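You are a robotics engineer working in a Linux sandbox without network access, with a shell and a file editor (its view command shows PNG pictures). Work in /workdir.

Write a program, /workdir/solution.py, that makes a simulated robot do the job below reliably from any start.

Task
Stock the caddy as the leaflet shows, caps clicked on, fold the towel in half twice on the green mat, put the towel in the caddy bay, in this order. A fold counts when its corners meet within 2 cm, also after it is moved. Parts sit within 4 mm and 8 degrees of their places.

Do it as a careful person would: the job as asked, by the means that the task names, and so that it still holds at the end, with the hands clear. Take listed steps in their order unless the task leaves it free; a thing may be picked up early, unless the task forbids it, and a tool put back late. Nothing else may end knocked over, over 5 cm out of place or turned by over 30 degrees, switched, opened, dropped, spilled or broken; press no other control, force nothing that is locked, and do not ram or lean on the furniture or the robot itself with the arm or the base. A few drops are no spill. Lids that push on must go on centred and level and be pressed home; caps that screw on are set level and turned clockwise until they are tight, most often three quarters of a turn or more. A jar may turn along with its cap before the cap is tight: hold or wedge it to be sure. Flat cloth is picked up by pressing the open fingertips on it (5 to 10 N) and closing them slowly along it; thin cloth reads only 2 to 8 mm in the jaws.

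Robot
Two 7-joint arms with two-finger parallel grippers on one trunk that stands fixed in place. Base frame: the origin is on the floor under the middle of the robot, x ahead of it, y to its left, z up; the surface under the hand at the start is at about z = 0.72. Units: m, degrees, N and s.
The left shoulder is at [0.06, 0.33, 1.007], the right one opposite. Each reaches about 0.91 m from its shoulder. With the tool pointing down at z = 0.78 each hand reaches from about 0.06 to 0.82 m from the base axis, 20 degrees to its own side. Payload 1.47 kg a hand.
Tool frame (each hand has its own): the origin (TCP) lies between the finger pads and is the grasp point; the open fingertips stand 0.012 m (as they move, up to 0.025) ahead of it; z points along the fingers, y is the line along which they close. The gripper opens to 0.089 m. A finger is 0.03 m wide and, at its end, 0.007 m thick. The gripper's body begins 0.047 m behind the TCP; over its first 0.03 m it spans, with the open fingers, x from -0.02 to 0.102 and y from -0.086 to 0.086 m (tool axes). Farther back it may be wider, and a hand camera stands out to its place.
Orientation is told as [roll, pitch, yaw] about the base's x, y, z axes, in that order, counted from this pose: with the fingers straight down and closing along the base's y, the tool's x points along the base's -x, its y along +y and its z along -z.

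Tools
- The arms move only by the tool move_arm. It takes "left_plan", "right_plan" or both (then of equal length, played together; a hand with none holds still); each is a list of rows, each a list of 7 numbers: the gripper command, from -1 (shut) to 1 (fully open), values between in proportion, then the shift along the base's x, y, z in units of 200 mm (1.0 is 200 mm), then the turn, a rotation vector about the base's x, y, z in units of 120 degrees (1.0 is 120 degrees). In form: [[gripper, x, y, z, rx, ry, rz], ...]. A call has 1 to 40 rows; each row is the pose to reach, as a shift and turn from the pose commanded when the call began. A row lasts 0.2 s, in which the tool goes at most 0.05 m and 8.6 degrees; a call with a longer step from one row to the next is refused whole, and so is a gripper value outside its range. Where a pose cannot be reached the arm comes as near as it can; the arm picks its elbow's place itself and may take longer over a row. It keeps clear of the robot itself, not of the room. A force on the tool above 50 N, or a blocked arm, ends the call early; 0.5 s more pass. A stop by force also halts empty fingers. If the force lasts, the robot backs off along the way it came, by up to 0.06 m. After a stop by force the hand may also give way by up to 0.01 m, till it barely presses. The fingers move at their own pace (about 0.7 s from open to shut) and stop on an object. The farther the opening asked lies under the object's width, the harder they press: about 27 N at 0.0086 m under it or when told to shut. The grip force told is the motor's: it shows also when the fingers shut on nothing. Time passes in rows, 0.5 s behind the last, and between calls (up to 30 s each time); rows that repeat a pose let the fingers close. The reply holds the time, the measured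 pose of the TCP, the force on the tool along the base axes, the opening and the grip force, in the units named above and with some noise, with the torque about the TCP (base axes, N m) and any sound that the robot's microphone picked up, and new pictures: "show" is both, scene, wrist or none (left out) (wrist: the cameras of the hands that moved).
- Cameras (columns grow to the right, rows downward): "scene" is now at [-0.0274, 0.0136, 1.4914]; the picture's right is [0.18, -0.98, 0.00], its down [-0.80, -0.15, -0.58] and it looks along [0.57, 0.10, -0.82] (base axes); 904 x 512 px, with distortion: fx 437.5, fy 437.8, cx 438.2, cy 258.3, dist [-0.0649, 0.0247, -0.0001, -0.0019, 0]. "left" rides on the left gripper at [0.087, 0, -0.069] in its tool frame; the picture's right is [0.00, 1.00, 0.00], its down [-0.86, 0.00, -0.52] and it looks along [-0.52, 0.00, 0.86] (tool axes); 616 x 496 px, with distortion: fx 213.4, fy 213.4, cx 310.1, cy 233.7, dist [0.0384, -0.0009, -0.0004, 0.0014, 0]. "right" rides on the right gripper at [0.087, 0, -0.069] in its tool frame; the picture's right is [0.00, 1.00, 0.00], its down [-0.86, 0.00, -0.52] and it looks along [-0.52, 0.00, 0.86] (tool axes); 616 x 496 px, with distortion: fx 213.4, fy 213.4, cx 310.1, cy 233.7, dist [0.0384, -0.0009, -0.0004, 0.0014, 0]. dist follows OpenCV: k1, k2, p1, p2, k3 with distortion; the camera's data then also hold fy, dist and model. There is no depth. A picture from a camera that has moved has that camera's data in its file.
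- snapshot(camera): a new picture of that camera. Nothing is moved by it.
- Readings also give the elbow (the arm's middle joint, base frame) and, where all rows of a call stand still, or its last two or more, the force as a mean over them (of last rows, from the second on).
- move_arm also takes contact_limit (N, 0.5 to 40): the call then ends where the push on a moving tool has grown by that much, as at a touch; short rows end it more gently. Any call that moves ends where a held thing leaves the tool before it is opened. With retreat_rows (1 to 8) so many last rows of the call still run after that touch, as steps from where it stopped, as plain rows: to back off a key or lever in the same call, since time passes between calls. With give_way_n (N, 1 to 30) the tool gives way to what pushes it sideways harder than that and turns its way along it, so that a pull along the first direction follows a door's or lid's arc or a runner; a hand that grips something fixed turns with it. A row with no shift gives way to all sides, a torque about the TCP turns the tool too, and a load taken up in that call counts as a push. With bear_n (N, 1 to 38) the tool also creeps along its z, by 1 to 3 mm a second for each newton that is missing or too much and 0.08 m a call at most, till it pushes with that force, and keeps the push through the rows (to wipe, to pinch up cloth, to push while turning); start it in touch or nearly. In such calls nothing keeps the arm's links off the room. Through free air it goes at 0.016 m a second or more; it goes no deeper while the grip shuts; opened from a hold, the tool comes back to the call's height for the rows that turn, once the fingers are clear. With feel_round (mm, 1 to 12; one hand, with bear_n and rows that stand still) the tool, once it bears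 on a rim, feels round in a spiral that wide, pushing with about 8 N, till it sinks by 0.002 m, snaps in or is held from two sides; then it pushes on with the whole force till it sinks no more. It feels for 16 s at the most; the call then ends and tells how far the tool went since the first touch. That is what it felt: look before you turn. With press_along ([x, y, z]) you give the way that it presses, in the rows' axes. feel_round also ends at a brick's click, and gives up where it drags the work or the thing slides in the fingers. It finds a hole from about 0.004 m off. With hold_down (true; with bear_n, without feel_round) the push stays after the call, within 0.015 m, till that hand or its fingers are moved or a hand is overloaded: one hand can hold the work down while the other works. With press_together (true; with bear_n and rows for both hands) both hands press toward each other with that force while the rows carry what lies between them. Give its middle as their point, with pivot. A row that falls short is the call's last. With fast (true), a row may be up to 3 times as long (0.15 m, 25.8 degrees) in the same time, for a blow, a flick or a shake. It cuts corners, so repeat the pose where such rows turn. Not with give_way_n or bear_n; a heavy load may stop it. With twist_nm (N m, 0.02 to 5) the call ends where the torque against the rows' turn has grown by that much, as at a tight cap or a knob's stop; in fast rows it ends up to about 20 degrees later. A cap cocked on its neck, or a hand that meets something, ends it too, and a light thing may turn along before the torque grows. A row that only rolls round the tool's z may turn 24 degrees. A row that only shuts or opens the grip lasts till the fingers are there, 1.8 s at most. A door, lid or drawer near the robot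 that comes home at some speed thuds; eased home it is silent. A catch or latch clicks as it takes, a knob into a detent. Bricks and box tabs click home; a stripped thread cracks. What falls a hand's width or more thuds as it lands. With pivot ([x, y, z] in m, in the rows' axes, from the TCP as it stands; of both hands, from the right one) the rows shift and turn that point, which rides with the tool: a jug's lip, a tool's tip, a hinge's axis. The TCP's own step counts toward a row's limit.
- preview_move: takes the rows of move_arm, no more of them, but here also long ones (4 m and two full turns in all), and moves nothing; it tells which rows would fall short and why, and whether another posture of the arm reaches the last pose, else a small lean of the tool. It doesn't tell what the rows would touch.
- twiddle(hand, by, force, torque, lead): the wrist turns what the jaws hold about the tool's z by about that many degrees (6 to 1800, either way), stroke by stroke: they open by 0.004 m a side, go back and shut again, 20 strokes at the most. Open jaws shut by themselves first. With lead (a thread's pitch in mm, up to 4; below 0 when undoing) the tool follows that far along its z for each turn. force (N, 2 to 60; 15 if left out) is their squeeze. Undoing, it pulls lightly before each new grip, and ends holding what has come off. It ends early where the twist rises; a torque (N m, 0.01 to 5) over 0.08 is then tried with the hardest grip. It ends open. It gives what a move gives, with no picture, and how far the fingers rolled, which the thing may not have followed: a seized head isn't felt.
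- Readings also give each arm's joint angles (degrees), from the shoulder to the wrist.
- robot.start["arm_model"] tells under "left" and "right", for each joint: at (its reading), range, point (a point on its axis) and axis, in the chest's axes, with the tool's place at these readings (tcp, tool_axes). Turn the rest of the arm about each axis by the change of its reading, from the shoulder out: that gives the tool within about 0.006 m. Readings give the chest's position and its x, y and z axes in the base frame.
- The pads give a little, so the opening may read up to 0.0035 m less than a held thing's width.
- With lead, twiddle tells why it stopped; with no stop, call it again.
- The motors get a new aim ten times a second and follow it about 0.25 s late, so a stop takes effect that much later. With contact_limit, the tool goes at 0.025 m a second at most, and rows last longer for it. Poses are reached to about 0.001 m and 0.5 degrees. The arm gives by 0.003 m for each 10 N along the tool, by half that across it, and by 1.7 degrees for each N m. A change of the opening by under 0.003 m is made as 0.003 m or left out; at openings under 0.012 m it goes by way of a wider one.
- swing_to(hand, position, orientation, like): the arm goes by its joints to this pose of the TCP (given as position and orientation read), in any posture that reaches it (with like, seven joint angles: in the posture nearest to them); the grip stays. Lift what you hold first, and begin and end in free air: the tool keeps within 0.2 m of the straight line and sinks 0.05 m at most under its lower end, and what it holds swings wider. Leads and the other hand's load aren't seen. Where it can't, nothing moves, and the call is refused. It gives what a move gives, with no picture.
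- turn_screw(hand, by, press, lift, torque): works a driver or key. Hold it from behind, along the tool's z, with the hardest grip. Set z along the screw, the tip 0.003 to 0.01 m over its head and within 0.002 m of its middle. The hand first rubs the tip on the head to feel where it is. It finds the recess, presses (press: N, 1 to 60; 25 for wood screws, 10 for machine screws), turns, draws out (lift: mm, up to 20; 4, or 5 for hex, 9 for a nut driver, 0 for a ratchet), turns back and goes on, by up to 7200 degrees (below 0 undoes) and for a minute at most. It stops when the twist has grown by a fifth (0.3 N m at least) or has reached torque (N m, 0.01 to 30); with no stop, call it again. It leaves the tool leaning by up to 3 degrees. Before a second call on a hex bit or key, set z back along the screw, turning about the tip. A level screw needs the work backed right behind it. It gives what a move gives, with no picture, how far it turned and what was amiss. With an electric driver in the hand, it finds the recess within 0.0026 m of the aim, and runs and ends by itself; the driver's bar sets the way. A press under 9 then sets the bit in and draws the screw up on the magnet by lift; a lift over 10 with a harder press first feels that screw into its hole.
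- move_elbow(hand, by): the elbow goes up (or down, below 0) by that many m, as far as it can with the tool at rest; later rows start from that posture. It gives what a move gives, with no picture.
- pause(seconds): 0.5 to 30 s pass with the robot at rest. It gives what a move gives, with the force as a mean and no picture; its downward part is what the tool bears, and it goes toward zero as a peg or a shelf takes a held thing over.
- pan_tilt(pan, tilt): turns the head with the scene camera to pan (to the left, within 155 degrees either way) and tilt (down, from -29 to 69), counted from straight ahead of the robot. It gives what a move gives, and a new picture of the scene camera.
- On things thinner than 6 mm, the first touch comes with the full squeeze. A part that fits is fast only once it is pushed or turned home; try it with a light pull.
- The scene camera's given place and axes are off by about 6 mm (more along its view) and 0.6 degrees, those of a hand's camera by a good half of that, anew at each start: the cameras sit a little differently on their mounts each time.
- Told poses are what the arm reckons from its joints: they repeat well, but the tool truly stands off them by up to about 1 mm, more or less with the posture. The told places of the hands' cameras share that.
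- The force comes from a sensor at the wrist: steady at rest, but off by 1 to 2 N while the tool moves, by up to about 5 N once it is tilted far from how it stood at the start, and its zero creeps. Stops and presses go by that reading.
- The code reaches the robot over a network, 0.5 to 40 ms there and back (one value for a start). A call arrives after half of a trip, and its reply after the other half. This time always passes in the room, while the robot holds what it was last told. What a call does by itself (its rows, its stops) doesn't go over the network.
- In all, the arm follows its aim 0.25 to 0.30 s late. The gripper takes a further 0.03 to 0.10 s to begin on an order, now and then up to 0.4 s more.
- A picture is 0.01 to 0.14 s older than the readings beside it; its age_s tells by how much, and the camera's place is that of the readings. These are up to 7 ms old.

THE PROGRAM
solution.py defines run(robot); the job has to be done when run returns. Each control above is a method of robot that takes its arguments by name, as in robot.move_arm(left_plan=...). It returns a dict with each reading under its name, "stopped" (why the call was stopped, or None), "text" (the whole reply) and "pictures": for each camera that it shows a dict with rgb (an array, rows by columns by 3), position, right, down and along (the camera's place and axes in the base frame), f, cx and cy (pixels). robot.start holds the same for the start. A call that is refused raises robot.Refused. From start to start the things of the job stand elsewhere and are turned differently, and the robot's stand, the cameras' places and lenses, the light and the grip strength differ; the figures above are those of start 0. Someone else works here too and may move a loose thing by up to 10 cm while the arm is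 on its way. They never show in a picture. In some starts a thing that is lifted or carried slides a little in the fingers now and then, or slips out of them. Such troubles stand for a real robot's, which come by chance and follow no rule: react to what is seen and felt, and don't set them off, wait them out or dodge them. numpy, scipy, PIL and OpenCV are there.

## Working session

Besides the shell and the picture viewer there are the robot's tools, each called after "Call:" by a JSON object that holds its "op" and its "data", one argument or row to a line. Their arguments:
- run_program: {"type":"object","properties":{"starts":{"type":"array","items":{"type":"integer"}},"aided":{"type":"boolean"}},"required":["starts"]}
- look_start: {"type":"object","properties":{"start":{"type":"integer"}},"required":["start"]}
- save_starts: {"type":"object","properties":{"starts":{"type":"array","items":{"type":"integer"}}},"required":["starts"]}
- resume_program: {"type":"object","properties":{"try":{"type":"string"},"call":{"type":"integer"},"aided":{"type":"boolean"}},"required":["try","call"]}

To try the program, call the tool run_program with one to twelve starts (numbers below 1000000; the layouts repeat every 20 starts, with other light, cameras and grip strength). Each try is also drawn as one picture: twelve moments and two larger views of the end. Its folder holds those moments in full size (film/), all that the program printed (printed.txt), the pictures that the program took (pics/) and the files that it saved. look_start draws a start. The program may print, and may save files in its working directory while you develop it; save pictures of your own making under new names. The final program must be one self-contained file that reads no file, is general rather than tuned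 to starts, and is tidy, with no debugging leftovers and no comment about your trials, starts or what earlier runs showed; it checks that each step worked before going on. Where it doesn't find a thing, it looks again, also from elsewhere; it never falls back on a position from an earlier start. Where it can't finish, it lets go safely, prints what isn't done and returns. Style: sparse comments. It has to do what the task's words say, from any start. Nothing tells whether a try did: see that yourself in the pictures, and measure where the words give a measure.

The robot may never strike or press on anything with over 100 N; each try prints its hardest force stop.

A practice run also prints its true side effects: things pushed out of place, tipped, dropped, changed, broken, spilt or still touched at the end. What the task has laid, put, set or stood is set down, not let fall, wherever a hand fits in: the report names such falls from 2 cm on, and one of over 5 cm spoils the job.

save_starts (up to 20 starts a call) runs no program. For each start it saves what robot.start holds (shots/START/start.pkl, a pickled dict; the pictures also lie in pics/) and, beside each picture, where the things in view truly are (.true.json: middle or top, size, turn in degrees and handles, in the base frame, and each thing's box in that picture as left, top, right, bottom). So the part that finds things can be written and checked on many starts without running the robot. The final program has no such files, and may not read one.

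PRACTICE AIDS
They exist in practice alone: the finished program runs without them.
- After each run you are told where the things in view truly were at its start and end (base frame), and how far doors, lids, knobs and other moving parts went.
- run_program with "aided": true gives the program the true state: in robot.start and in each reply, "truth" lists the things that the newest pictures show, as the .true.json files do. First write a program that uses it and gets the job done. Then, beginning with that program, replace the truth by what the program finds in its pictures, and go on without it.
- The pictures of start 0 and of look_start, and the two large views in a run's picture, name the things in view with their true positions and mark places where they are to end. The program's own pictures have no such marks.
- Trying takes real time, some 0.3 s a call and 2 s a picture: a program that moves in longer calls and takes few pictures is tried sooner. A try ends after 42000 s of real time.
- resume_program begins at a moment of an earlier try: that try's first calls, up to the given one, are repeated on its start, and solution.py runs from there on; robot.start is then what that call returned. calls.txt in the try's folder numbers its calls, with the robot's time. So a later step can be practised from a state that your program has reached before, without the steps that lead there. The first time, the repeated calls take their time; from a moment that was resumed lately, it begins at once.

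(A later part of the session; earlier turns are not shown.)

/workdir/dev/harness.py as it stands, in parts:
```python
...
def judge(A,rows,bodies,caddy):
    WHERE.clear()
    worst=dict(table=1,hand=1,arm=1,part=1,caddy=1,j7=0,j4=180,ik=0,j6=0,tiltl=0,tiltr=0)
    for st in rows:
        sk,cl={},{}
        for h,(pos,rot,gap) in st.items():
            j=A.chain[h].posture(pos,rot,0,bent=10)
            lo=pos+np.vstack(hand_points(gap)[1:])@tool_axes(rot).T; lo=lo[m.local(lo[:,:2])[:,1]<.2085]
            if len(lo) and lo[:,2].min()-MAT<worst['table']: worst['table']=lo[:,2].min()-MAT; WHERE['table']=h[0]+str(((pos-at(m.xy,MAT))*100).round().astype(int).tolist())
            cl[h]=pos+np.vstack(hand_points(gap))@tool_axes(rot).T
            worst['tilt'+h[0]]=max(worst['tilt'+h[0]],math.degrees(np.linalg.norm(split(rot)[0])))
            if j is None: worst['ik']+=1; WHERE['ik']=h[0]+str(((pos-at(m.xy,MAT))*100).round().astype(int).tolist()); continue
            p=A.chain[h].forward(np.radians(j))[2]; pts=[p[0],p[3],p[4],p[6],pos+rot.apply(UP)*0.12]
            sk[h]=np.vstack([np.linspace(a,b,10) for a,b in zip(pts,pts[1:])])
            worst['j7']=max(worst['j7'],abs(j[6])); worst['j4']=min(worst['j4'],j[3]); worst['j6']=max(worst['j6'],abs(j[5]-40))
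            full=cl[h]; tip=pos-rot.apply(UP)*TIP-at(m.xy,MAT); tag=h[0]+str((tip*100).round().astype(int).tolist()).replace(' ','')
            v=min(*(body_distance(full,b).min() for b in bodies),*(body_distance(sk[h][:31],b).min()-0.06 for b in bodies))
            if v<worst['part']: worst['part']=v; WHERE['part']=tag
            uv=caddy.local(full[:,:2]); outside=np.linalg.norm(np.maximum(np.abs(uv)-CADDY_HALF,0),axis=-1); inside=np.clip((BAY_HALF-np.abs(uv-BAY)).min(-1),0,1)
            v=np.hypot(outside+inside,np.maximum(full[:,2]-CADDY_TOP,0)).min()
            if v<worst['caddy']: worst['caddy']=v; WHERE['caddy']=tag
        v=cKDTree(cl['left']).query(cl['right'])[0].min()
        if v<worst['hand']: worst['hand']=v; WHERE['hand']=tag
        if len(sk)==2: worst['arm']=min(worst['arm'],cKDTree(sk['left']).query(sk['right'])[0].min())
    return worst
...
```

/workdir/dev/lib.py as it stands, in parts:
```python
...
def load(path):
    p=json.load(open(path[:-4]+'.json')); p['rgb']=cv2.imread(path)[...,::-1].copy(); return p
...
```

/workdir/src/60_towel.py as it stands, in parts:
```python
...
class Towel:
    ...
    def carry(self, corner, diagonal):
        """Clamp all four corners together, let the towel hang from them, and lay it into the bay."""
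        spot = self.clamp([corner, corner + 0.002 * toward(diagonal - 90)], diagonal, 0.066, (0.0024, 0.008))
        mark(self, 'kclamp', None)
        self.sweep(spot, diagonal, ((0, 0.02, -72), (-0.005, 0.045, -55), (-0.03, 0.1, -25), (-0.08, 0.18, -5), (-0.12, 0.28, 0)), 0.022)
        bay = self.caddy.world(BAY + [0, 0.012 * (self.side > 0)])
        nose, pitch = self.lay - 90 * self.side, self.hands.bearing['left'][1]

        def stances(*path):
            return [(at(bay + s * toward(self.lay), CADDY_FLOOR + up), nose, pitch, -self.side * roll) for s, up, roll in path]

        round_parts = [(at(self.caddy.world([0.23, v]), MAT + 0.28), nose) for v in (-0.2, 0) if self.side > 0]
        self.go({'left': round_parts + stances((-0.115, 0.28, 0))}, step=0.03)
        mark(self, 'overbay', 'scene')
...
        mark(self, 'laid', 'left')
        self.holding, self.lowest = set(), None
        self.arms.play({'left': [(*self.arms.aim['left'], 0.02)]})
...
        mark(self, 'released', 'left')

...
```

```bash
cd /workdir; python3 - <<'E'
p='/workdir/src/60_towel.py'; s=open(p).read()
a="        nose, pitch = self.lay - 90 * self.side, self.hands.bearing['left'][1]\n"
b="        nose, pitch = self.lay - 90 * self.side, self.hands.bearing['left'][1] - DP * (self.side > 0)\n"
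assert a in s; s=s.replace(a,b).replace("0.012 * (self.side > 0)","DV * (self.side > 0)"); open(p,'w').write(s)
E
cd dev; for v in "DP=0;DV=0" "DP=0;DV=.024" "DP=12;DV=.012" "DP=20;DV=.012" "DP=28;DV=0.012"; do echo $v; python3 harness.py "STEPS='carry'" "$v" 9 | grep -v ease; done; python3 -c "
import pickle;print(pickle.load(open('/workdir/tmp/layouts.pkl','rb'))[9])"; cat ../src/35_grips.py | head -40
```

```text
DP=0;DV=0
 9 carry   t 77 table   11 hand  222 arm  359 part   -7 caddy    9 j7  86 j4  50 ik   0 j6  76 tiltl  86 tiltr   0 table@l[-5, 7, 3] part@l[13,-45,2] caddy@l[13,-45,2]
DP=0;DV=.024
 9 carry   t 77 table   11 hand  207 arm  343 part  -23 caddy   18 j7  86 j4  47 ik   0 j6  76 tiltl  86 tiltr   0 table@l[-5, 7, 3] part@l[12,-48,2] caddy@l[12,-48,2]
DP=12;DV=.012
 9 carry   t 77 table   11 hand  216 arm  352 part  -18 caddy   17 j7  86 j4  49 ik   0 j6  76 tiltl  86 tiltr   0 table@l[-5, 7, 3] part@l[12,-47,2] caddy@l[12,-47,2]
DP=20;DV=.012
 9 carry   t 77 table   11 hand  216 arm  352 part  -20 caddy   19 j7  86 j4  49 ik   0 j6  76 tiltl  86 tiltr   0 table@l[-5, 7, 3] part@l[12,-47,2] caddy@l[12,-47,2]
DP=28;DV=0.012
 9 carry   t 77 table   11 hand  217 arm  353 part  -22 caddy   22 j7  86 j4  50 ik   0 j6  76 tiltl  86 tiltr   0 table@l[-5, 7, 3] part@l[12,-47,2] caddy@l[12,-47,2]
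{'mat': [0.56, 0.26], 'caddy': [0.631, -0.169, 178.0], 'towel': {'name': 'towel', 'centre': [0.544, 0.229, 0.745], 'corners': [[0.614, 0.285, 0.725], [0.492, 0.307, 0.79], [0.525, 0.122, 0.731], [0.582, 0.116, 0.725]], 'top_z': 0.82, 'own_corners': [[0.581, 0.255, 0.723], [0.578, 0.144, 0.744], [0.582, 0.116, 0.725], [0.492, 0.307, 0.79]], 'lies_open': 0.21, 'box': [290, 193, 422, 279]}}


# ---------------------------------------------------------------- choosing grips

SPINS = np.arange(-345, 15, 15)
# Heights over a part's foot at which the fingers may end, best first.
GRIPS = {'can': (0.09, 0.102), 'pot': (0.04, 0.052), 'blue bottle': (0.042, 0.056), 'green bottle': (0.042, 0.056),
         'remover': (0.037, 0.042), 'swab tube': (0.042, 0.058), 'brush': (0.038, 0.058), 'lid': (0.003,),
         'red cap': (0.005, 0.013), 'blue cap': (0.005, 0.013), 'green cap': (0.005, 0.013)}


def finger_reach(gap):
    return math.sqrt(0.05 ** 2 - ((gap - 0.02) / 2) ** 2) - 0.0245


def tool_axes(rot):
    return rot.as_matrix() @ TOOL_AT_REST


def hand_points(gap):
    """Points on the surface of a hand, in tool axes: (fingers, everything else)."""
    tip = finger_reach(gap)
    fingers = [(x, side * (gap / 2 + thick), tip - back) for side in (-1, 1) for x in np.linspace(-0.015, 0.015, 5)
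               for back, thick in ((0, 0), (0, 0.007), (0.01, 0.013), (0.02, 0.013), (0.032, 0.013), (0.045, 0.013))]
    elbow = [np.interp(gap, (0, 0.026, 0.05, 0.066, 0.089), values) for values in
             ((0.052, 0.063, 0.074, 0.08, 0.088), (-0.04, -0.047, -0.053, -0.06, -0.071))]
    link = [*np.linspace((gap / 2 + 0.013, tip - 0.03), elbow, 7), *np.linspace(elbow, (0.051, -0.1), 4)[1:]]
    rest = [(x, side * y, z) for y, z in link for side in (-1, 1) for x in (-0.007, 0.007)]
    rest += [(x, y, -0.047) for x in np.linspace(-0.022, 0.022, 5) for y in np.linspace(-0.051, 0.051, 9)]
    rest += [(side * np.interp(-z, (0.047, 0.11), (0.022, 0.036)), y, z) for side in (-1, 1)
             for y in np.linspace(-0.051, 0.051, 7) for z in np.arange(-0.062, -0.16, -0.015)]
    rest += [(*(0.045 * toward(a)), z) for a in range(0, 360, 30) for z in np.arange(-0.17, -0.27, -0.02)]
    rest += [(x, y, z) for x, z in ((0.05, -0.085), (0.065, -0.08), (0.078, -0.074), (0.09, -0.068), (0.1, -0.068),
                                    (0.111, -0.075), (0.111, -0.09), (0.1, -0.105)) for y in (-0.017, 0, 0.017)]
    return np.array(fingers), np.array(rest)


def room_for(points, bodies, caddy):
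    """Least distance of each set of points from the bodies, the caddy and the leaflet that stands behind it."""
    uv = caddy.local(points[..., :2])
```

```bash
cd /workdir/dev; sed "s/if v<worst\['part'\]: worst\['part'\]=v; WHERE\['part'\]=tag/if v<worst['part']: worst['part']=v; WHERE['part']=tag+str([(b.name,round(1000*body_distance(full,b).min()),round(1000*body_distance(sk[h][:31],b).min()),int(body_distance(sk[h][:31],b).argmin()),sk[h][body_distance(sk[h][:31],b).argmin()].round(3).tolist()) for b in bodies if min(body_distance(full,b).min(),body_distance(sk[h][:31],b).min()-.06)<.012])/" harness.py > h2.py; for v in "DP=0;DV=0" "DP=0;DV=-.01" "DP=-10;DV=0"; do echo $v; python3 h2.py "STEPS='carry'" "$v" 9 | grep -v ease | cut -c1-60,130-; done
```

```text
DP=0;DV=0
 9 carry   t 77 table   11 hand  222 arm  359 part   -7 cadd 3] part@l[13,-45,2][('can', 26, 67, 24, [0.613, -0.059, 0.919]), ('red cap', 25, 58, 24, [0.613, -0.059, 0.919]), ('blue bottle', 5, 60, 29, [0.662, -0.092, 0.885]), ('blue cap', 0, 53, 29, [0.662, -0.092, 0.885]), ('brush', 10, 89, 29, [0.662, -0.092, 0.885]), ('swab tube', 0, 88, 29, [0.662, -0.092, 0.885])] caddy@l[13,-45,2]
DP=0;DV=-.01
 9 carry   t 77 table   11 hand  229 arm  366 part   -4 cadd 3] part@l[13,-44,2][('red cap', 29, 67, 24, [0.617, -0.05, 0.922]), ('blue bottle', 4, 64, 29, [0.665, -0.083, 0.886]), ('green cap', 28, 70, 28, [0.656, -0.077, 0.893]), ('blue cap', 0, 56, 29, [0.665, -0.083, 0.886]), ('brush', 4, 87, 29, [0.665, -0.083, 0.886]), ('swab tube', 0, 90, 29, [0.665, -0.083, 0.886])] caddy@l[13,-44,2]
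DP=-10;DV=0
 9 carry   t 77 table   11 hand  226 arm  365 part  -17 cadd 3] part@l[13,-45,2][('can', 15, 62, 24, [0.606, -0.051, 0.91]), ('red cap', 20, 54, 24, [0.606, -0.051, 0.91]), ('green bottle', 24, 66, 28, [0.646, -0.075, 0.882]), ('blue bottle', 0, 51, 29, [0.656, -0.081, 0.874]), ('green cap', 15, 58, 28, [0.646, -0.075, 0.882]), ('blue cap', 0, 43, 29, [0.656, -0.081, 0.874]), ('brush', 10, 80, 29, [0.656, -0.081, 0.874]), ('swab tube', 0, 84, 29, [0.656, -0.081, 0.874])] caddy@l[13,-45,2]
```

```bash
cd /workdir && wc -l src/*.py && cat src/60_towel.py
```

```text
    67 src/00_head.py
   185 src/10_motion.py
   140 src/20_caddy.py
   308 src/30_parts.py
    95 src/35_grips.py
   187 src/40_mat.py
    71 src/50_cloth.py
   604 src/60_towel.py
   452 src/70_stock.py
    28 src/90_run.py
  2137 total


# ---------------------------------------------------------------- the towel

LONG, SHORT = 0.36, 0.3
HOLDS = 0.0012
HIGH = 0.98
PITCH = 25
CAMERA = 0.087
# How far an end of the towel stands out over the table's edge to be clamped, and the hand's pitch and roll there.
OVERHANG, ASKEW, LEVEL = 0.015, 8, -85
# How far from the towel's free edges the strip's end and the second crease are clamped.
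INSET, CREASE_INSET = 0.04, 0.065
# From this time on the towel is no longer started afresh for a small flaw; and when to give up.
LATE, TOO_LATE = 1700, 2300
# Compass directions that suit the arms' reach: of the towel drawn out, its diagonal, its length when spread, the first crease.
TRAIL, DIAGONAL, SPREAD, CREASE = 42, 105, -15, 86
# How two hands stand on a line from the right to the left one: each nose's turn from that line, and the pitch.
FACING = ((-180, PITCH), (0, PITCH))
HANGING = ((-180, 0), (0, 0))
AHEAD = ((-135, PITCH), (-45, PITCH))
UPRIGHT = ((-135, 0), (-45, 0))
REACHING = ((-75, 10), (-30, 35))
DOWN = [0, 0, -1]


def over(point, height, nose, pitch, roll=0):
    """The stance that has the fingers' lowest corners at a height over the mat."""
    return at(point, MAT + height + FINGER * abs(toward(pitch)[1])), nose, pitch, roll


def resting(point, height, nose, pitch):
    """The stance that has the lowest edge of the shut fingers over a point."""
    return over(point + np.sign(pitch) * FINGER * toward(pitch)[0] * toward(nose), height, nose, pitch)


def pair(middle, height, line, span, form, roll=0):
    return {hand: over(middle + side * toward(line) * span / 2, height, line + turn, pitch, roll)
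            for (hand, side), (turn, pitch) in zip(SIDES.items(), form)}


class Towel:
    def __init__(self, arms, hands, caddy, bodies):
        self.arms, self.hands, self.caddy, self.bodies = arms, hands, caddy, bodies
        self.mat = self.brink = self.lowest = None
        self.holding, self.stage, self.doubts = set(), 'loose', []
        # The bay's side that the parts stand on, and the diagonal along which the towel is laid in, its corners last.
        self.side = SIDES['left' if abs(wrap(caddy.yaw)) > 90 else 'right']
        self.lay = wrap(caddy.yaw - 135 - 5 * self.side)

    def passes(self, good, flaw):
        """Whether to go on after a check; late in the job a flaw is only noted."""
        if not good and self.arms.reply['time_s'] > LATE:
            self.doubts.append(flaw)
        return good or flaw in self.doubts

    def go(self, ways, **options):
        arms, hands = self.arms, self.hands
        for _ in range(2):
            ran = hands.go(ways, **options)
            if any(arms.opening(hand) < HOLDS for hand in self.holding):
                raise Missed('the towel slipped out')
            if 'contact_limit' in options or all(np.linalg.norm(hands.tip(h) - way[-1][0]) < 0.015 for h, way in ways.items()):
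                return
            if not ran:
                break
            ways = {hand: way[-1:] for hand, way in ways.items()}
        raise Missed('a hand did not get there')

    def both(self, stances, **options):
        self.go({hand: [stance[hand] for stance in stances] for hand in HANDS}, **options)

    def enter(self, stances):
        """Bring the parked hands high over their stances, from their own side if the other arm is in the way."""
        hands = self.hands
        for hand, (tip, nose, pitch, _) in stances.items():
            for aside in (0, 0.12, 0.24):
                if hand in hands.parked and hands.enter(hand, at(tip, HIGH) + [0, aside * SIDES[hand], 0], nose, pitch) and aside:
                    hands.go({hand: [(at(tip, HIGH) + [0, 0.1 * SIDES[hand], 0],)]})
            if hand in hands.parked:
                raise Missed('a hand did not get there')

    def has_room(self, hand, stance, gap):
        pos, rot = self.hands.pose(hand, *stance)
        joints = self.arms.chain[hand].posture(pos, rot)
        points = pos + 0.01 * UP + np.vstack(hand_points(gap)) @ tool_axes(rot).T
        return joints is not None and abs(joints[6]) < 150 and room_for(points, self.bodies, self.caddy) > 0.01

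    def held(self):
        """The middle, direction and length of the line between the fingertips."""
        left, right = (self.hands.tip(hand)[:2] for hand in HANDS)
        return (left + right) / 2, heading(left - right), np.linalg.norm(left - right)

    def withdraw(self, which=HANDS):
        hands = self.hands
        busy = [hand for hand in which if hand not in hands.parked]
        if busy:
            hands.go({hand: [(at(hands.tip(hand), max(HIGH, hands.tip(hand)[2])),)] for hand in busy})
        for hand in busy[::-1] * 2:
            hands.park(hand)

    def survey(self):
        """Find the mat, and learn from its edges how the cameras are mounted."""
        arms, hands = self.arms, self.hands
        for turn in (0, 20, -20):
            if turn:
                arms.robot.pan_tilt(pan=10 + turn, tilt=55)
            views = {'scene': [arms.look('scene')]}
            rough = spot_mat(views['scene'][0])
            if rough:
                break
        else:
            raise Failed('the mat was not found')
        for hand, side in SIDES.items():
            stances = [(at(rough.world(uv), z), side * nose, 0) for uv, z, nose in (
                ((-0.13, 0.1 * side - 0.04), HIGH, -50), ((-0.1, -0.06), 0.92, 30), ((-0.06, 0.05 * side - 0.02), HIGH, 100))]
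            if hands.enter(hand, *stances[0]):
                views[hand] = [arms.look(hand)]
                for stance in stances[1:]:
                    hands.go({hand: [stance]})
                    views[hand].append(arms.look(hand))
            self.withdraw()
        self.mat, fixes = fit_mat(views, rough)
        arms.fix.update(fixes)
        log('mat', self.mat.xy.round(4), round(self.mat.yaw, 2), (self.mat.half * 2).round(4), {k: v.round(4).tolist() for k, v in fixes.items()})

    def feel_edge(self):
        """Find the table's left edge by touch."""
        mat, low = self.mat, TABLE - 0.008

        def stances(*path):
            return [(at(mat.world([-0.1, mat.half[1] + out]), z), mat.yaw, ASKEW, roll) for out, z, roll in path]

        approach = stances((0.03, HIGH, 0), (0.06, MAT + 0.1, -40), (0.06, low, LEVEL), (0.024, low, LEVEL))
        self.enter({'left': approach[0]})
        self.go({'left': approach}, gap=0)
        self.go({'left': stances((0, low, LEVEL))}, step=0.002, contact_limit=3)
        self.brink = mat.local(self.hands.tip('left')[:2])[1]
        log('brink', self.arms.reply['time_s'], round(self.brink - mat.half[1], 4), self.arms.force('left'), self.arms.reply['stopped'])
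        self.go({'left': approach[:0:-1]})
        self.go({'left': approach[:1]})

    def outline(self):
        return towel_in(self.arms.look('scene'), self.mat.world([0, -0.17]), (0.3, 0.47), 0.002)

    def unmoved(self, outline):
        """Make sure that no mat shows where the towel was."""
        view = self.arms.look('scene')
        shift = 0.008 * np.array([toward(angle) for angle in range(0, 360, 90)])
        bare = (view.sample(green_map(view), lifted(outline.points[::7, None] + shift, MAT)) > 0.5).all(1)
        if bare.mean() > 0.01:
            raise Missed('the towel was moved')

    def sight(self, corners, window=0.03, contrast=0.5):
        """Look straight down on corners, {hand: (point, outward direction, nose)}; returns the outline's and the top layer's."""
        stances = {hand: over(point - CAMERA * toward(nose), 0.05, nose, 0) for hand, (point, _, nose) in corners.items()}
        self.enter(stances)
        self.go({hand: [stance] for hand, stance in stances.items()}, gap=0.03)
        seen = []
        for hand, (point, outward, _) in corners.items():
            view = self.arms.look(hand)
            corner = towel_in(view, point, 0.07, 0.001).corner(outward, window)
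            if np.linalg.norm(corner - point) > 0.04:
                raise Missed('the towel is not where it was')
            seen.append((corner, top_corner(view, corner, outward, contrast)))
            rec('sight', hand=hand, guess=point, seen=seen[-1], outward=outward)
        return np.swapaxes(seen, 0, 1)

    def press(self, stances, force, shifts=None, gaps=(0, 0)):
        """Press the fingertips on the cloth; they may then be shifted along it, or opened from one gap to another."""
        hands = self.hands
        self.enter(stances)
        self.go({hand: [(tip + 0.04 * UP, *bearing)] for hand, (tip, *bearing) in stances.items()}, gap=gaps[0])
        self.go({hand: [(tip + 0.006 * UP,)] for hand, (tip, *_) in stances.items()}, step=0.02)
        shares = np.r_[np.zeros(8), np.linspace(0, 1, 9), 1] if shifts or gaps[1] else np.zeros(10)
        self.arms.play({hand: [(self.arms.aim[hand][0] + at(shifts[hand], 0) * share if shifts else self.arms.aim[hand][0],
                                self.arms.aim[hand][1], np.interp(share, (0, 1), gaps)) for share in shares] for hand in stances},
                       bear_n=force, press_along=DOWN)
        log('   press', self.arms.reply['time_s'], {h: (round(1000 * (hands.tip(h)[2] - stances[h][0][2]), 1), self.arms.force(h).tolist()) for h in stances})
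        hands.go({hand: [(hands.tip(hand) + (0.035 + 0.001 * force) * UP,)] for hand in stances}, step=0.02)

    def pinch(self, stances, gap, anchor=np.zeros(2), force=6):
        """Pinch up the cloth under the stances; with an anchor direction, the finger on that side stands still."""
        arms = self.arms
        press = {'bear_n': force, 'press_along': DOWN}
        self.go({hand: [stance] for hand, stance in stances.items()}, gap=gap, step=0.02)
        arms.play({hand: [(*arms.aim[hand], gap)] * 5 for hand in stances}, **press)
        arms.play({hand: [(arms.aim[hand][0] + at(anchor * (gap - rest) / 2, 0), arms.aim[hand][1], rest)
                          for rest in np.linspace(gap, 0.015, 10)[1:]] for hand in stances}, **press)
        arms.play({hand: [(arms.aim[hand][0] + 0.005 * UP, arms.aim[hand][1], rest) for rest in (0.015, 0.015, 0)]
                   for hand in stances})
        self.hands.go({hand: [(self.hands.tip(hand) + 0.02 * UP,)] for hand in stances}, step=0.015)
        self.holding |= {hand for hand in stances if arms.opening(hand) >= HOLDS}
        log('   pinch', arms.reply['time_s'], {h: arms.opening(h) for h in stances})
        return self.holding >= set(stances)

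    def let_go(self, which, gap=0.04):
        """Open, and draw the fingers back along the pinched ridge."""
        hands = self.hands
        self.holding -= set(which)
        self.arms.play({hand: [(*self.arms.aim[hand], gap)] for hand in which})
        hands.go({hand: [(hands.tip(hand) + at(-back * toward(hands.bearing[hand][0]), up),)
                         for back, up in ((0.015, 0.012), (0.03, 0.07))] for hand in which}, step=0.02)

    def put_down(self):
        """Lay on the mat whatever the hands still hold."""
        hands = self.hands
        self.holding = {hand for hand in self.holding if self.arms.opening(hand) >= HOLDS}
        self.withdraw([hand for hand in HANDS if hand not in self.holding])
        if self.holding:
            tips = {hand: hands.tip(hand) for hand in self.holding}
            middle = np.mean(list(tips.values()), 0)
            shift = self.mat.world(np.clip(self.mat.local(middle[:2]), -0.13, 0.13)) - middle[:2]
            ways = {hand: [(at(tip, max(tip[2], 1.05)), *hands.bearing[hand][:2], 0), (at(tip[:2] + shift, 1.05),)]
                    for hand, tip in tips.items()}
            if np.linalg.norm(shift) > 0.03 and not hands.go(ways):
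                for hand, way in ways.items():
                    hands.enter(hand, way[-1][0], 0)
            for z, options in ((min(middle[2], MAT + 0.08), {}), (MAT + 0.025, {'contact_limit': 6})):
                hands.go({hand: [(at(hands.tip(hand), z),)] for hand in tips}, **options)
            self.let_go(list(tips))

    # Spreading

    def stance_at(self, hand, tip, height, inset=0.02, skew=0):
        point, inward = tip
        outward = heading(point - self.arms.chain[hand].shoulder[:2])
        nose = outward + np.clip(wrap(inward + skew - outward), -135, 135)
        return over(point + inset * toward(inward + skew / 3) + FINGER * toward(nose), height, nose, PITCH)

    def scoop(self, hand, tip, skew=0):
        """Pinch a tip of the towel, (point, direction of the cloth), after a close look."""
        point, *bearing = self.stance_at(hand, tip, 0)
        self.enter({hand: (point + [0, 0.1 * SIDES[hand], 0], *bearing)})
        self.go({hand: [self.stance_at(hand, tip, 0.12, 0, skew)]}, gap=0.06)
        for inset in (0.02, 0.025, 0.03):
            for _ in range(3):
                self.go({hand: [self.stance_at(hand, tip, 0.05, 0, skew)]}, gap=0.06)
                guess, tip = tip[0], towel_in(self.arms.look(hand), tip[0], 0.045, 0.001).tip(tip[1])
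                log('  scoop', hand, tip[0].round(3), round(tip[1]), 'from', guess.round(3), nearest(tip[0]))
                if np.linalg.norm(tip[0] - guess) < 0.035:
                    break
            self.go({hand: [self.stance_at(hand, tip, 0.04, inset, skew)]})
            if self.pinch({hand: self.stance_at(hand, tip, 0.004, inset, skew)}, 0.06):
                return
        raise Missed('the fingers caught no cloth')

    def loose_tip(self, outline):
        """The sharpest tip of the towel that the left hand has room to take."""
        tips = (outline.tip(inward) for inward in range(-120, 121, 15))
        tips = sorted(tips, key=lambda tip: abs(outline.angle(tip[0]) - 80) + 0.2 * abs(wrap(tip[1])))
        return next((tip for tip in tips if self.has_room('left', self.stance_at('left', tip, 0.005), 0.06)), tips[0])

    def pluck(self, outline, inward):
        """Pinch up the top layer with the left hand, a little inside the tip against a compass direction."""
        point, inward = outline.tip(inward)
        spots = [point + inset * toward(inward) for inset in (0.07, 0.1, 0.04)] + [outline.points.mean(0)]
        patches = (outline.near(spot, 0.025) for spot in spots)
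        stances = (over(patch.mean(0), 0.008, inward + turn, pitch) for patch in patches if len(patch)
                   for pitch in (PITCH, 0, 40) for turn in (0, 30, -30, 60, -60, 90, -90, 180))
        for tip, *bearing in itertools.islice((stance for stance in stances if self.has_room('left', stance, 0.06)), 3):
            self.enter({'left': (tip, *bearing)})
            self.go({'left': [(at(self.hands.tip('left'), HIGH),), (at(tip, HIGH), *bearing), (tip + 0.04 * UP,)]}, gap=0.06)
            rec('pluck', tip=tip, bearing=bearing)
            if self.pinch({'left': (tip, *bearing)}, 0.06):
< truncated lines 278-371 >
....mat.world([-0.195, self.brink + OVERHANG - SHORT / 2]) - 0.175 * way
        self.both([pair(middle, 0.115, line, span, FACING), pair(start - 0.015 * way, 0.2, crease, span, FACING)], step=0.03)
        span = self.stretch(start - 0.015 * way, 0.2, crease, SHORT, FACING, 1.5)
        self.both([pair(start + s * way, height, crease, span, FACING) for s, height in
                   ((0, 0.154), (0.03, 0.129), (0.165, 0.019), (0.175, 0.007))], step=0.02)
        self.let_go(HANDS, 0.022)

    def even_up(self, quad):
        """Slide the strip's top layer until the lower one just shows beside it at both corners; returns these, or None."""
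        axis, outward = toward(quad.axis), toward(quad.axis - 90)
        unseen = np.full(2, -0.003)
        for turn in range(5):
            corners, tops = self.sight({hand: (corner, quad.axis - 90 + 45 * side, quad.axis - 90)
                                        for (hand, side), corner in zip(SIDES.items(), quad.corners[[3, 2]])}, 0.045, 0.38)
            shows = (corners - tops) @ outward > 0.001
            shorts, aside = np.where(shows, (corners - tops) @ outward, unseen), (corners - tops).sum(0) @ axis
            rec('even', shorts=shorts, aside=aside, axis=quad.axis)
            if shorts.min() > 0 and shorts.max() < 0.01 and abs(aside) < 0.006:
                return corners
            if turn == 4:
                near = shorts.min() > -0.01 and shorts.max() < 0.015 and abs(aside) < 0.012
                return corners if self.passes(near, 'the first fold is uneven') else None
            self.slide_top(tops, tops + np.outer(shorts - 0.005, outward) + aside * axis)
            unseen = np.where(shows | (unseen > 0), 0.002, -0.011)

    def slide_top(self, corners, goals):
        """Slide the strip's top layer so that its two corners go to their goals, pulling rather than pushing it."""
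        line = heading(corners[0] - corners[1])
        turn, outward = turn2(heading(goals[0] - goals[1]) - line), toward(line - 90)
        spots = [corner - inset * toward(line) - (0.035 if (goal - corner) @ outward > -0.005 else 0.11) * outward
                 for corner, goal, inset in zip(corners, goals, (0.06, -0.03))]
        self.press({hand: resting(spot, 0, line + nose, pitch) for hand, spot, (nose, pitch) in zip(HANDS, spots, REACHING)}, 5,
                   {hand: goals.mean(0) + turn @ (spot - corners.mean(0)) - spot for hand, spot in zip(HANDS, spots)})

    def overhang(self, point):
        return self.mat.local(point)[1] - self.brink

    def clamp(self, points, axis, gap, thickness):
        """Take what stands out over the table's edge flat between the fingers, at the first point that gives all layers."""
        arms, out = self.arms, toward(self.mat.yaw + 90)
        for point in points:
            spot = point - toward(axis) * (self.overhang(point) - 0.0025) / (toward(axis) @ out)
            approach = [(at(spot + s * out, MAT + up), axis - 90, self.mat.yaw + ASKEW + 90 - axis, roll) for s, up, roll in
                        ((0.01, 0.12, -10), (0.07, 0.06, LEVEL), (0.05, 0, LEVEL), (0.012, 0, LEVEL))]
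            self.enter({'left': approach[0]})
            self.go({'left': approach[2 * (self.hands.bearing['left'][2] == LEVEL):]}, gap=gap)
            self.go({'left': [(at(spot, MAT + 0.001),)]}, step=0.004, contact_limit=8)
            mark(self, 'round', 'left')
            arms.play({'left': [(*arms.aim['left'], rest) for rest in (*np.linspace(gap, 0.015, 5), 0, 0, 0, 0)]})
            arms.play({'left': [(*arms.aim['left'], 0)] * 4})
            mark(self, 'shut', 'left', grip=arms.reply['left_grip_force'])
            good = thickness[0] < arms.opening('left') < thickness[1]
            if good or point is points[-1] and arms.opening('left') > thickness[0]:
                self.holding = {'left'}
                return self.hands.tip('left')[:2]
            self.go({'left': [(self.hands.tip('left'),)] * 3}, gap=gap)
            self.go({'left': approach[2:3]}, step=0.015)
        self.go({'left': approach[1::-1]})
        raise Missed('the fingers did not get all layers')

    def sweep(self, origin, direction, path, step):
        """Lead the left hand through (distance from an origin in a compass direction, height over the mat, roll)."""
        pitch = self.hands.bearing['left'][1]
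        nose = self.hands.bearing['left'][0]
        nose += (direction - nose) % 180 - 90
        self.go({'left': [(at(origin + s * toward(direction), MAT + up), nose, pitch, roll) for s, up, roll in path]}, step=step)

    def release(self, gap):
        """Open the left hand a little, and draw it back along its fingers."""
        self.holding = set()
        self.arms.play({'left': [(*self.arms.aim['left'], gap)]})
        clear = self.hands.tip('left') + 0.04 * self.arms.aim['left'][1].apply(UP)
        self.go({'left': [(clear,), (clear + 0.05 * UP,)]}, step=0.01)

    def draw_out(self, corners, axis):
        """Draw the strip out until there is enough of its free corner to clamp; returns the corners' new places."""
        lack = 0.025 - self.overhang(corners[0] + INSET * toward(axis + 90))
        if lack < 0.005:
            return corners
        spot = self.clamp([corners[0] + s * toward(axis + 90) for s in (0.115, 0.135)], axis, 0.04, (0.0015, 0.0036))
        shift = lack * toward(axis + 9)
        self.go({'left': [(at(spot + shift, MAT + 0.002),)]}, step=0.005)
        mark(self, 'drawn', 'left', lack=lack)
        self.holding = set()
        self.arms.play({'left': [(*self.arms.aim['left'], 0.04)]})
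        self.go({'left': [(at(spot + shift + 0.03 * toward(axis), MAT),)]}, step=0.015)
        return corners + 0.85 * shift

    def fold_twice(self, corners):
        """Clamp the strip's left end, draw it out until its middle is at the table's edge, and lay it over onto the right end."""
        self.withdraw(['right'])
        axis = heading(corners[0] - corners[1])
        corners = self.draw_out(corners, axis)
        spot = self.clamp([corners[0] + s * toward(axis + 90) for s in (INSET, INSET + 0.012)], axis, 0.045, (0.0015, 0.0036))
        length, inset = (spot - corners[1]) @ turn2(axis)
        depth, radius = SHORT - length, length - SHORT / 2
        far = spot + (radius + 0.016) * toward(axis - math.degrees((LONG / 4 - inset) / 0.185))
        goal, lack = corners[1] + far - spot, 0
        self.go({'left': [(at(spot + 0.3 * (far - spot), MAT + 0.012),)]}, step=0.012)
        for _ in range(2):
            far, guess = far + lack * toward(axis), goal + lack * toward(axis)
            self.go({'left': [(at(far, MAT + 0.05), *self.hands.bearing['left'][:2], -60)]}, step=0.012)
            mark(self, 'pulled', 'scene', depth=depth)
            self.sweep(far, axis, ((-0.27 * radius, 0.73 * radius, -35), (-0.6 * radius, 0.92 * radius, -15), (-0.9 * radius, 0.95 * radius, 0)), 0.02)
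            goal = towel_in(self.arms.look('left'), guess, 0.07, 0.001).corner(axis - 135, 0.045)
            axis = heading(far - goal) - math.degrees(math.asin(inset / np.linalg.norm(far - goal)))
            lack = 0.023 - self.overhang(goal + turn2(axis) @ [SHORT / 2, CREASE_INSET])
            mark(self, 'upright', 'scene', goal=goal, guess=guess, axis=axis, lack=lack)
            if lack < 0.005:
                break
        end = goal + depth * toward(axis) + inset * toward(axis + 90)
        self.sweep(end, axis, ((0.63 * radius, 0.84 * radius, 20), (0.36 * radius, 0.63 * radius, 32)), 0.015)
        mark(self, 'lean', 'both')
        self.sweep(end, axis, ((0.028, 0.055, 40), (0.012, 0.03, 48), (0.004, 0.016, 52)), 0.012)
        mark(self, 'down', 'left')
        self.release(0.014)
        mark(self, 'free', 'left')
        self.lowest = goal

    def square_up(self, hand, corner, outward, nose):
        """Slide the top layer's corner over the lowest one; False if they don't meet."""
        along, across = toward(outward - 45), toward(outward + 45)
        for turn in range(3):
            (corner,), (top,) = self.sight({hand: (corner, outward, nose)})
            if self.lowest is None or np.linalg.norm(self.lowest - corner) > 0.04:
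                self.lowest = corner
            shift = self.lowest - 0.003 * toward(outward) - top
            rec('square', corner=corner, top=top, lowest=self.lowest, axis=outward + 135)
            spot = top - (0.035 if shift @ along > -0.005 else 0.08) * along - 0.045 * across
            stances = (resting(spot, self.caddy.ground(spot) - MAT + 0.003, nose + swing, pitch)
                       for swing in (0, -30, 30) for pitch in (0, 25, 40))
            stance = next((stance for stance in stances if all(
                self.has_room(hand, (stance[0] + at(way, 0), *stance[1:]), 0) for way in (0 * shift, shift))), None)
            if np.linalg.norm(shift) < 0.012 or turn == 2 or stance is None:
                return self.passes(max(spatial.distance.pdist([corner, top, self.lowest])) < 0.024, 'the corners may not meet')
            self.press({hand: stance}, 5, {hand: shift})

    # Carrying

    def turn_over(self, quad):
        """Lift the folded towel by its crease, and lay it down with its corners over the table's edge; returns their place."""
        axis = heading(quad.corners[3] - quad.corners[2])
        spot = self.clamp([self.lowest + turn2(axis) @ [SHORT / 2, CREASE_INSET + s] for s in (0, -0.02, -0.035)], axis, 0.05, (0.0026, 0.0075))
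        length, beside = (spot - self.lowest) @ turn2(axis)
        self.sweep(spot, axis, ((0, 0.02, -72), (-0.012, 0.05, -55), (-0.045, 0.1, -30), (-0.08, 0.14, -10), (-0.09, 0.17, 0)), 0.015)
        mark(self, 'hanging', 'scene', length=length, beside=beside)
        axis, corner = self.mat.yaw + 120, self.mat.world([-0.07, self.brink + 0.029])
        end = corner - turn2(axis) @ [length, -beside]
        self.sweep(end, axis, ((length + 0.04, 0.17, 0), (length + 0.035, 0.145, 0)), 0.025)
        self.sweep(end, axis, ((length + 0.015, 0.122, 10), (length - 0.03, 0.098, 22), (0.045, 0.062, 38), (0.014, 0.03, 48),
                               (0.002, 0.016, 52)), 0.012)
        mark(self, 'flipped', 'left')
        self.release(0.016)
        (corner,), _ = self.sight({'left': (corner, axis - 45, self.mat.yaw)})
        mark(self, 'turned', None, over=self.overhang(corner))
        return corner, axis - 50

    def carry(self, corner, diagonal):
        """Clamp all four corners together, let the towel hang from them, and lay it into the bay."""
        spot = self.clamp([corner, corner + 0.002 * toward(diagonal - 90)], diagonal, 0.066, (0.0024, 0.008))
        mark(self, 'kclamp', None)
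        self.sweep(spot, diagonal, ((0, 0.02, -72), (-0.005, 0.045, -55), (-0.03, 0.1, -25), (-0.08, 0.18, -5), (-0.12, 0.28, 0)), 0.022)
        bay = self.caddy.world(BAY + [0, DV * (self.side > 0)])
        nose, pitch = self.lay - 90 * self.side, self.hands.bearing['left'][1] - DP * (self.side > 0)

        def stances(*path):
            return [(at(bay + s * toward(self.lay), CADDY_FLOOR + up), nose, pitch, -self.side * roll) for s, up, roll in path]

        round_parts = [(at(self.caddy.world([0.23, v]), MAT + 0.28), nose) for v in (-0.2, 0) if self.side > 0]
        self.go({'left': round_parts + stances((-0.115, 0.28, 0))}, step=0.03)
        mark(self, 'overbay', 'scene')
        self.go({'left': stances((-0.12, 0.22, 0), (-0.11, 0.195, 0), (-0.05, 0.145, 5), (0, 0.095, 12), (0.044, 0.05, 20),
                                 (0.065, 0.03, 20), (0.072, 0.02, 20))}, step=0.014)
        mark(self, 'laid', 'left')
        self.holding, self.lowest = set(), None
        self.arms.play({'left': [(*self.arms.aim['left'], 0.02)]})
        self.go({'left': stances((0.083, 0.033, 15), (0.092, 0.06, 12), (0.092, 0.1, 12))}, step=0.012)
        mark(self, 'released', 'left')

    def lies_folded(self, outline):
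        """Whether the towel lies in the bay as a rectangle, with the top layer's corner at the outline's."""
        quad = outline.quad(self.caddy.yaw, 0.005)
        if (np.abs(self.caddy.local(outline.points) - BAY) < BAY_HALF + 0.015).all(1).mean() < 0.9:
            return False
        if not self.passes(quad.fits((0.12, 0.21), (0.12, 0.21), 0.05, 0.04), 'the towel lies untidily'):
            return False
        k = np.argmax(quad.corners @ toward(self.lay))
        hand = 'left' if quad.corners[k, 1] > -0.05 else 'right'
        return self.square_up(hand, quad.corners[k], wrap(quad.axis + 45 + 90 * k), self.lay)

    def advance(self):
        """Do what the towel needs next; True once it lies folded in the bay."""
        outline = self.outline()
        strip, flat = outline.quad(CREASE, {'strip': 0.004, 'packet': 0.008}.get(self.stage, 0)), outline.quad(SPREAD, 0)
        log('STEP', self.arms.reply['time_s'], self.stage)
        folded(self.stage)
        rec('step', stage=self.stage, strip=strip.corners, flat=flat.corners)
        if self.stage == 'stowed':
            if self.lies_folded(outline):
                return True
            self.stage = 'spoilt'
        elif self.stage == 'packet':
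            self.stage = 'spoilt'
            if (strip.fits((0.085, 0.2), (0.14, 0.22), 0.08, 0.05)
                    and self.square_up('left', strip.corners[2], strip.axis - 135, strip.axis - 90)):
                self.carry(*self.turn_over(strip))
                self.stage = 'stowed'
        elif self.stage == 'strip':
            corners = self.even_up(strip) if strip.fits((0.25, 0.33), (0.14, 0.215), 0.05, 0.04) else None
            self.stage = 'spoilt'
            if corners is not None:
                self.fold_twice(corners)
                self.stage = 'packet'
        elif flat.fits((0.3, 0.38), (0.245, 0.315), 0.06, 0.045):
            self.fold_once(flat)
            self.stage = 'strip'
        else:
            doubled = self.stage == 'spoilt'
            if doubled:
                self.pluck(outline, CREASE + 45 if self.mat.holds(strip.corners) else self.lay + 180)
            else:
                self.scoop('left', self.loose_tip(outline))
            self.stage, self.doubts = 'loose', []
            self.opposite_corners(doubled)
            self.short_edge()
            self.lay_out()
        return False

    def stow(self):
        self.survey()
        self.feel_edge()
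        self.withdraw()
        misses = 0
        while misses < 5 and self.arms.reply['time_s'] < TOO_LATE:
            try:
                if self.advance():
                    return self.withdraw()
                misses = 0
            except (Missed, self.arms.robot.Refused) as reason:
                misses += 1
                print(f'Looking again: {reason}.')
                log('MISSED', self.arms.reply['time_s'], reason)
                self.put_down()
                self.arms.reply = self.arms.robot.pause(seconds=2)
            self.withdraw()
        raise Failed('the towel could not be folded and laid in the bay')
```

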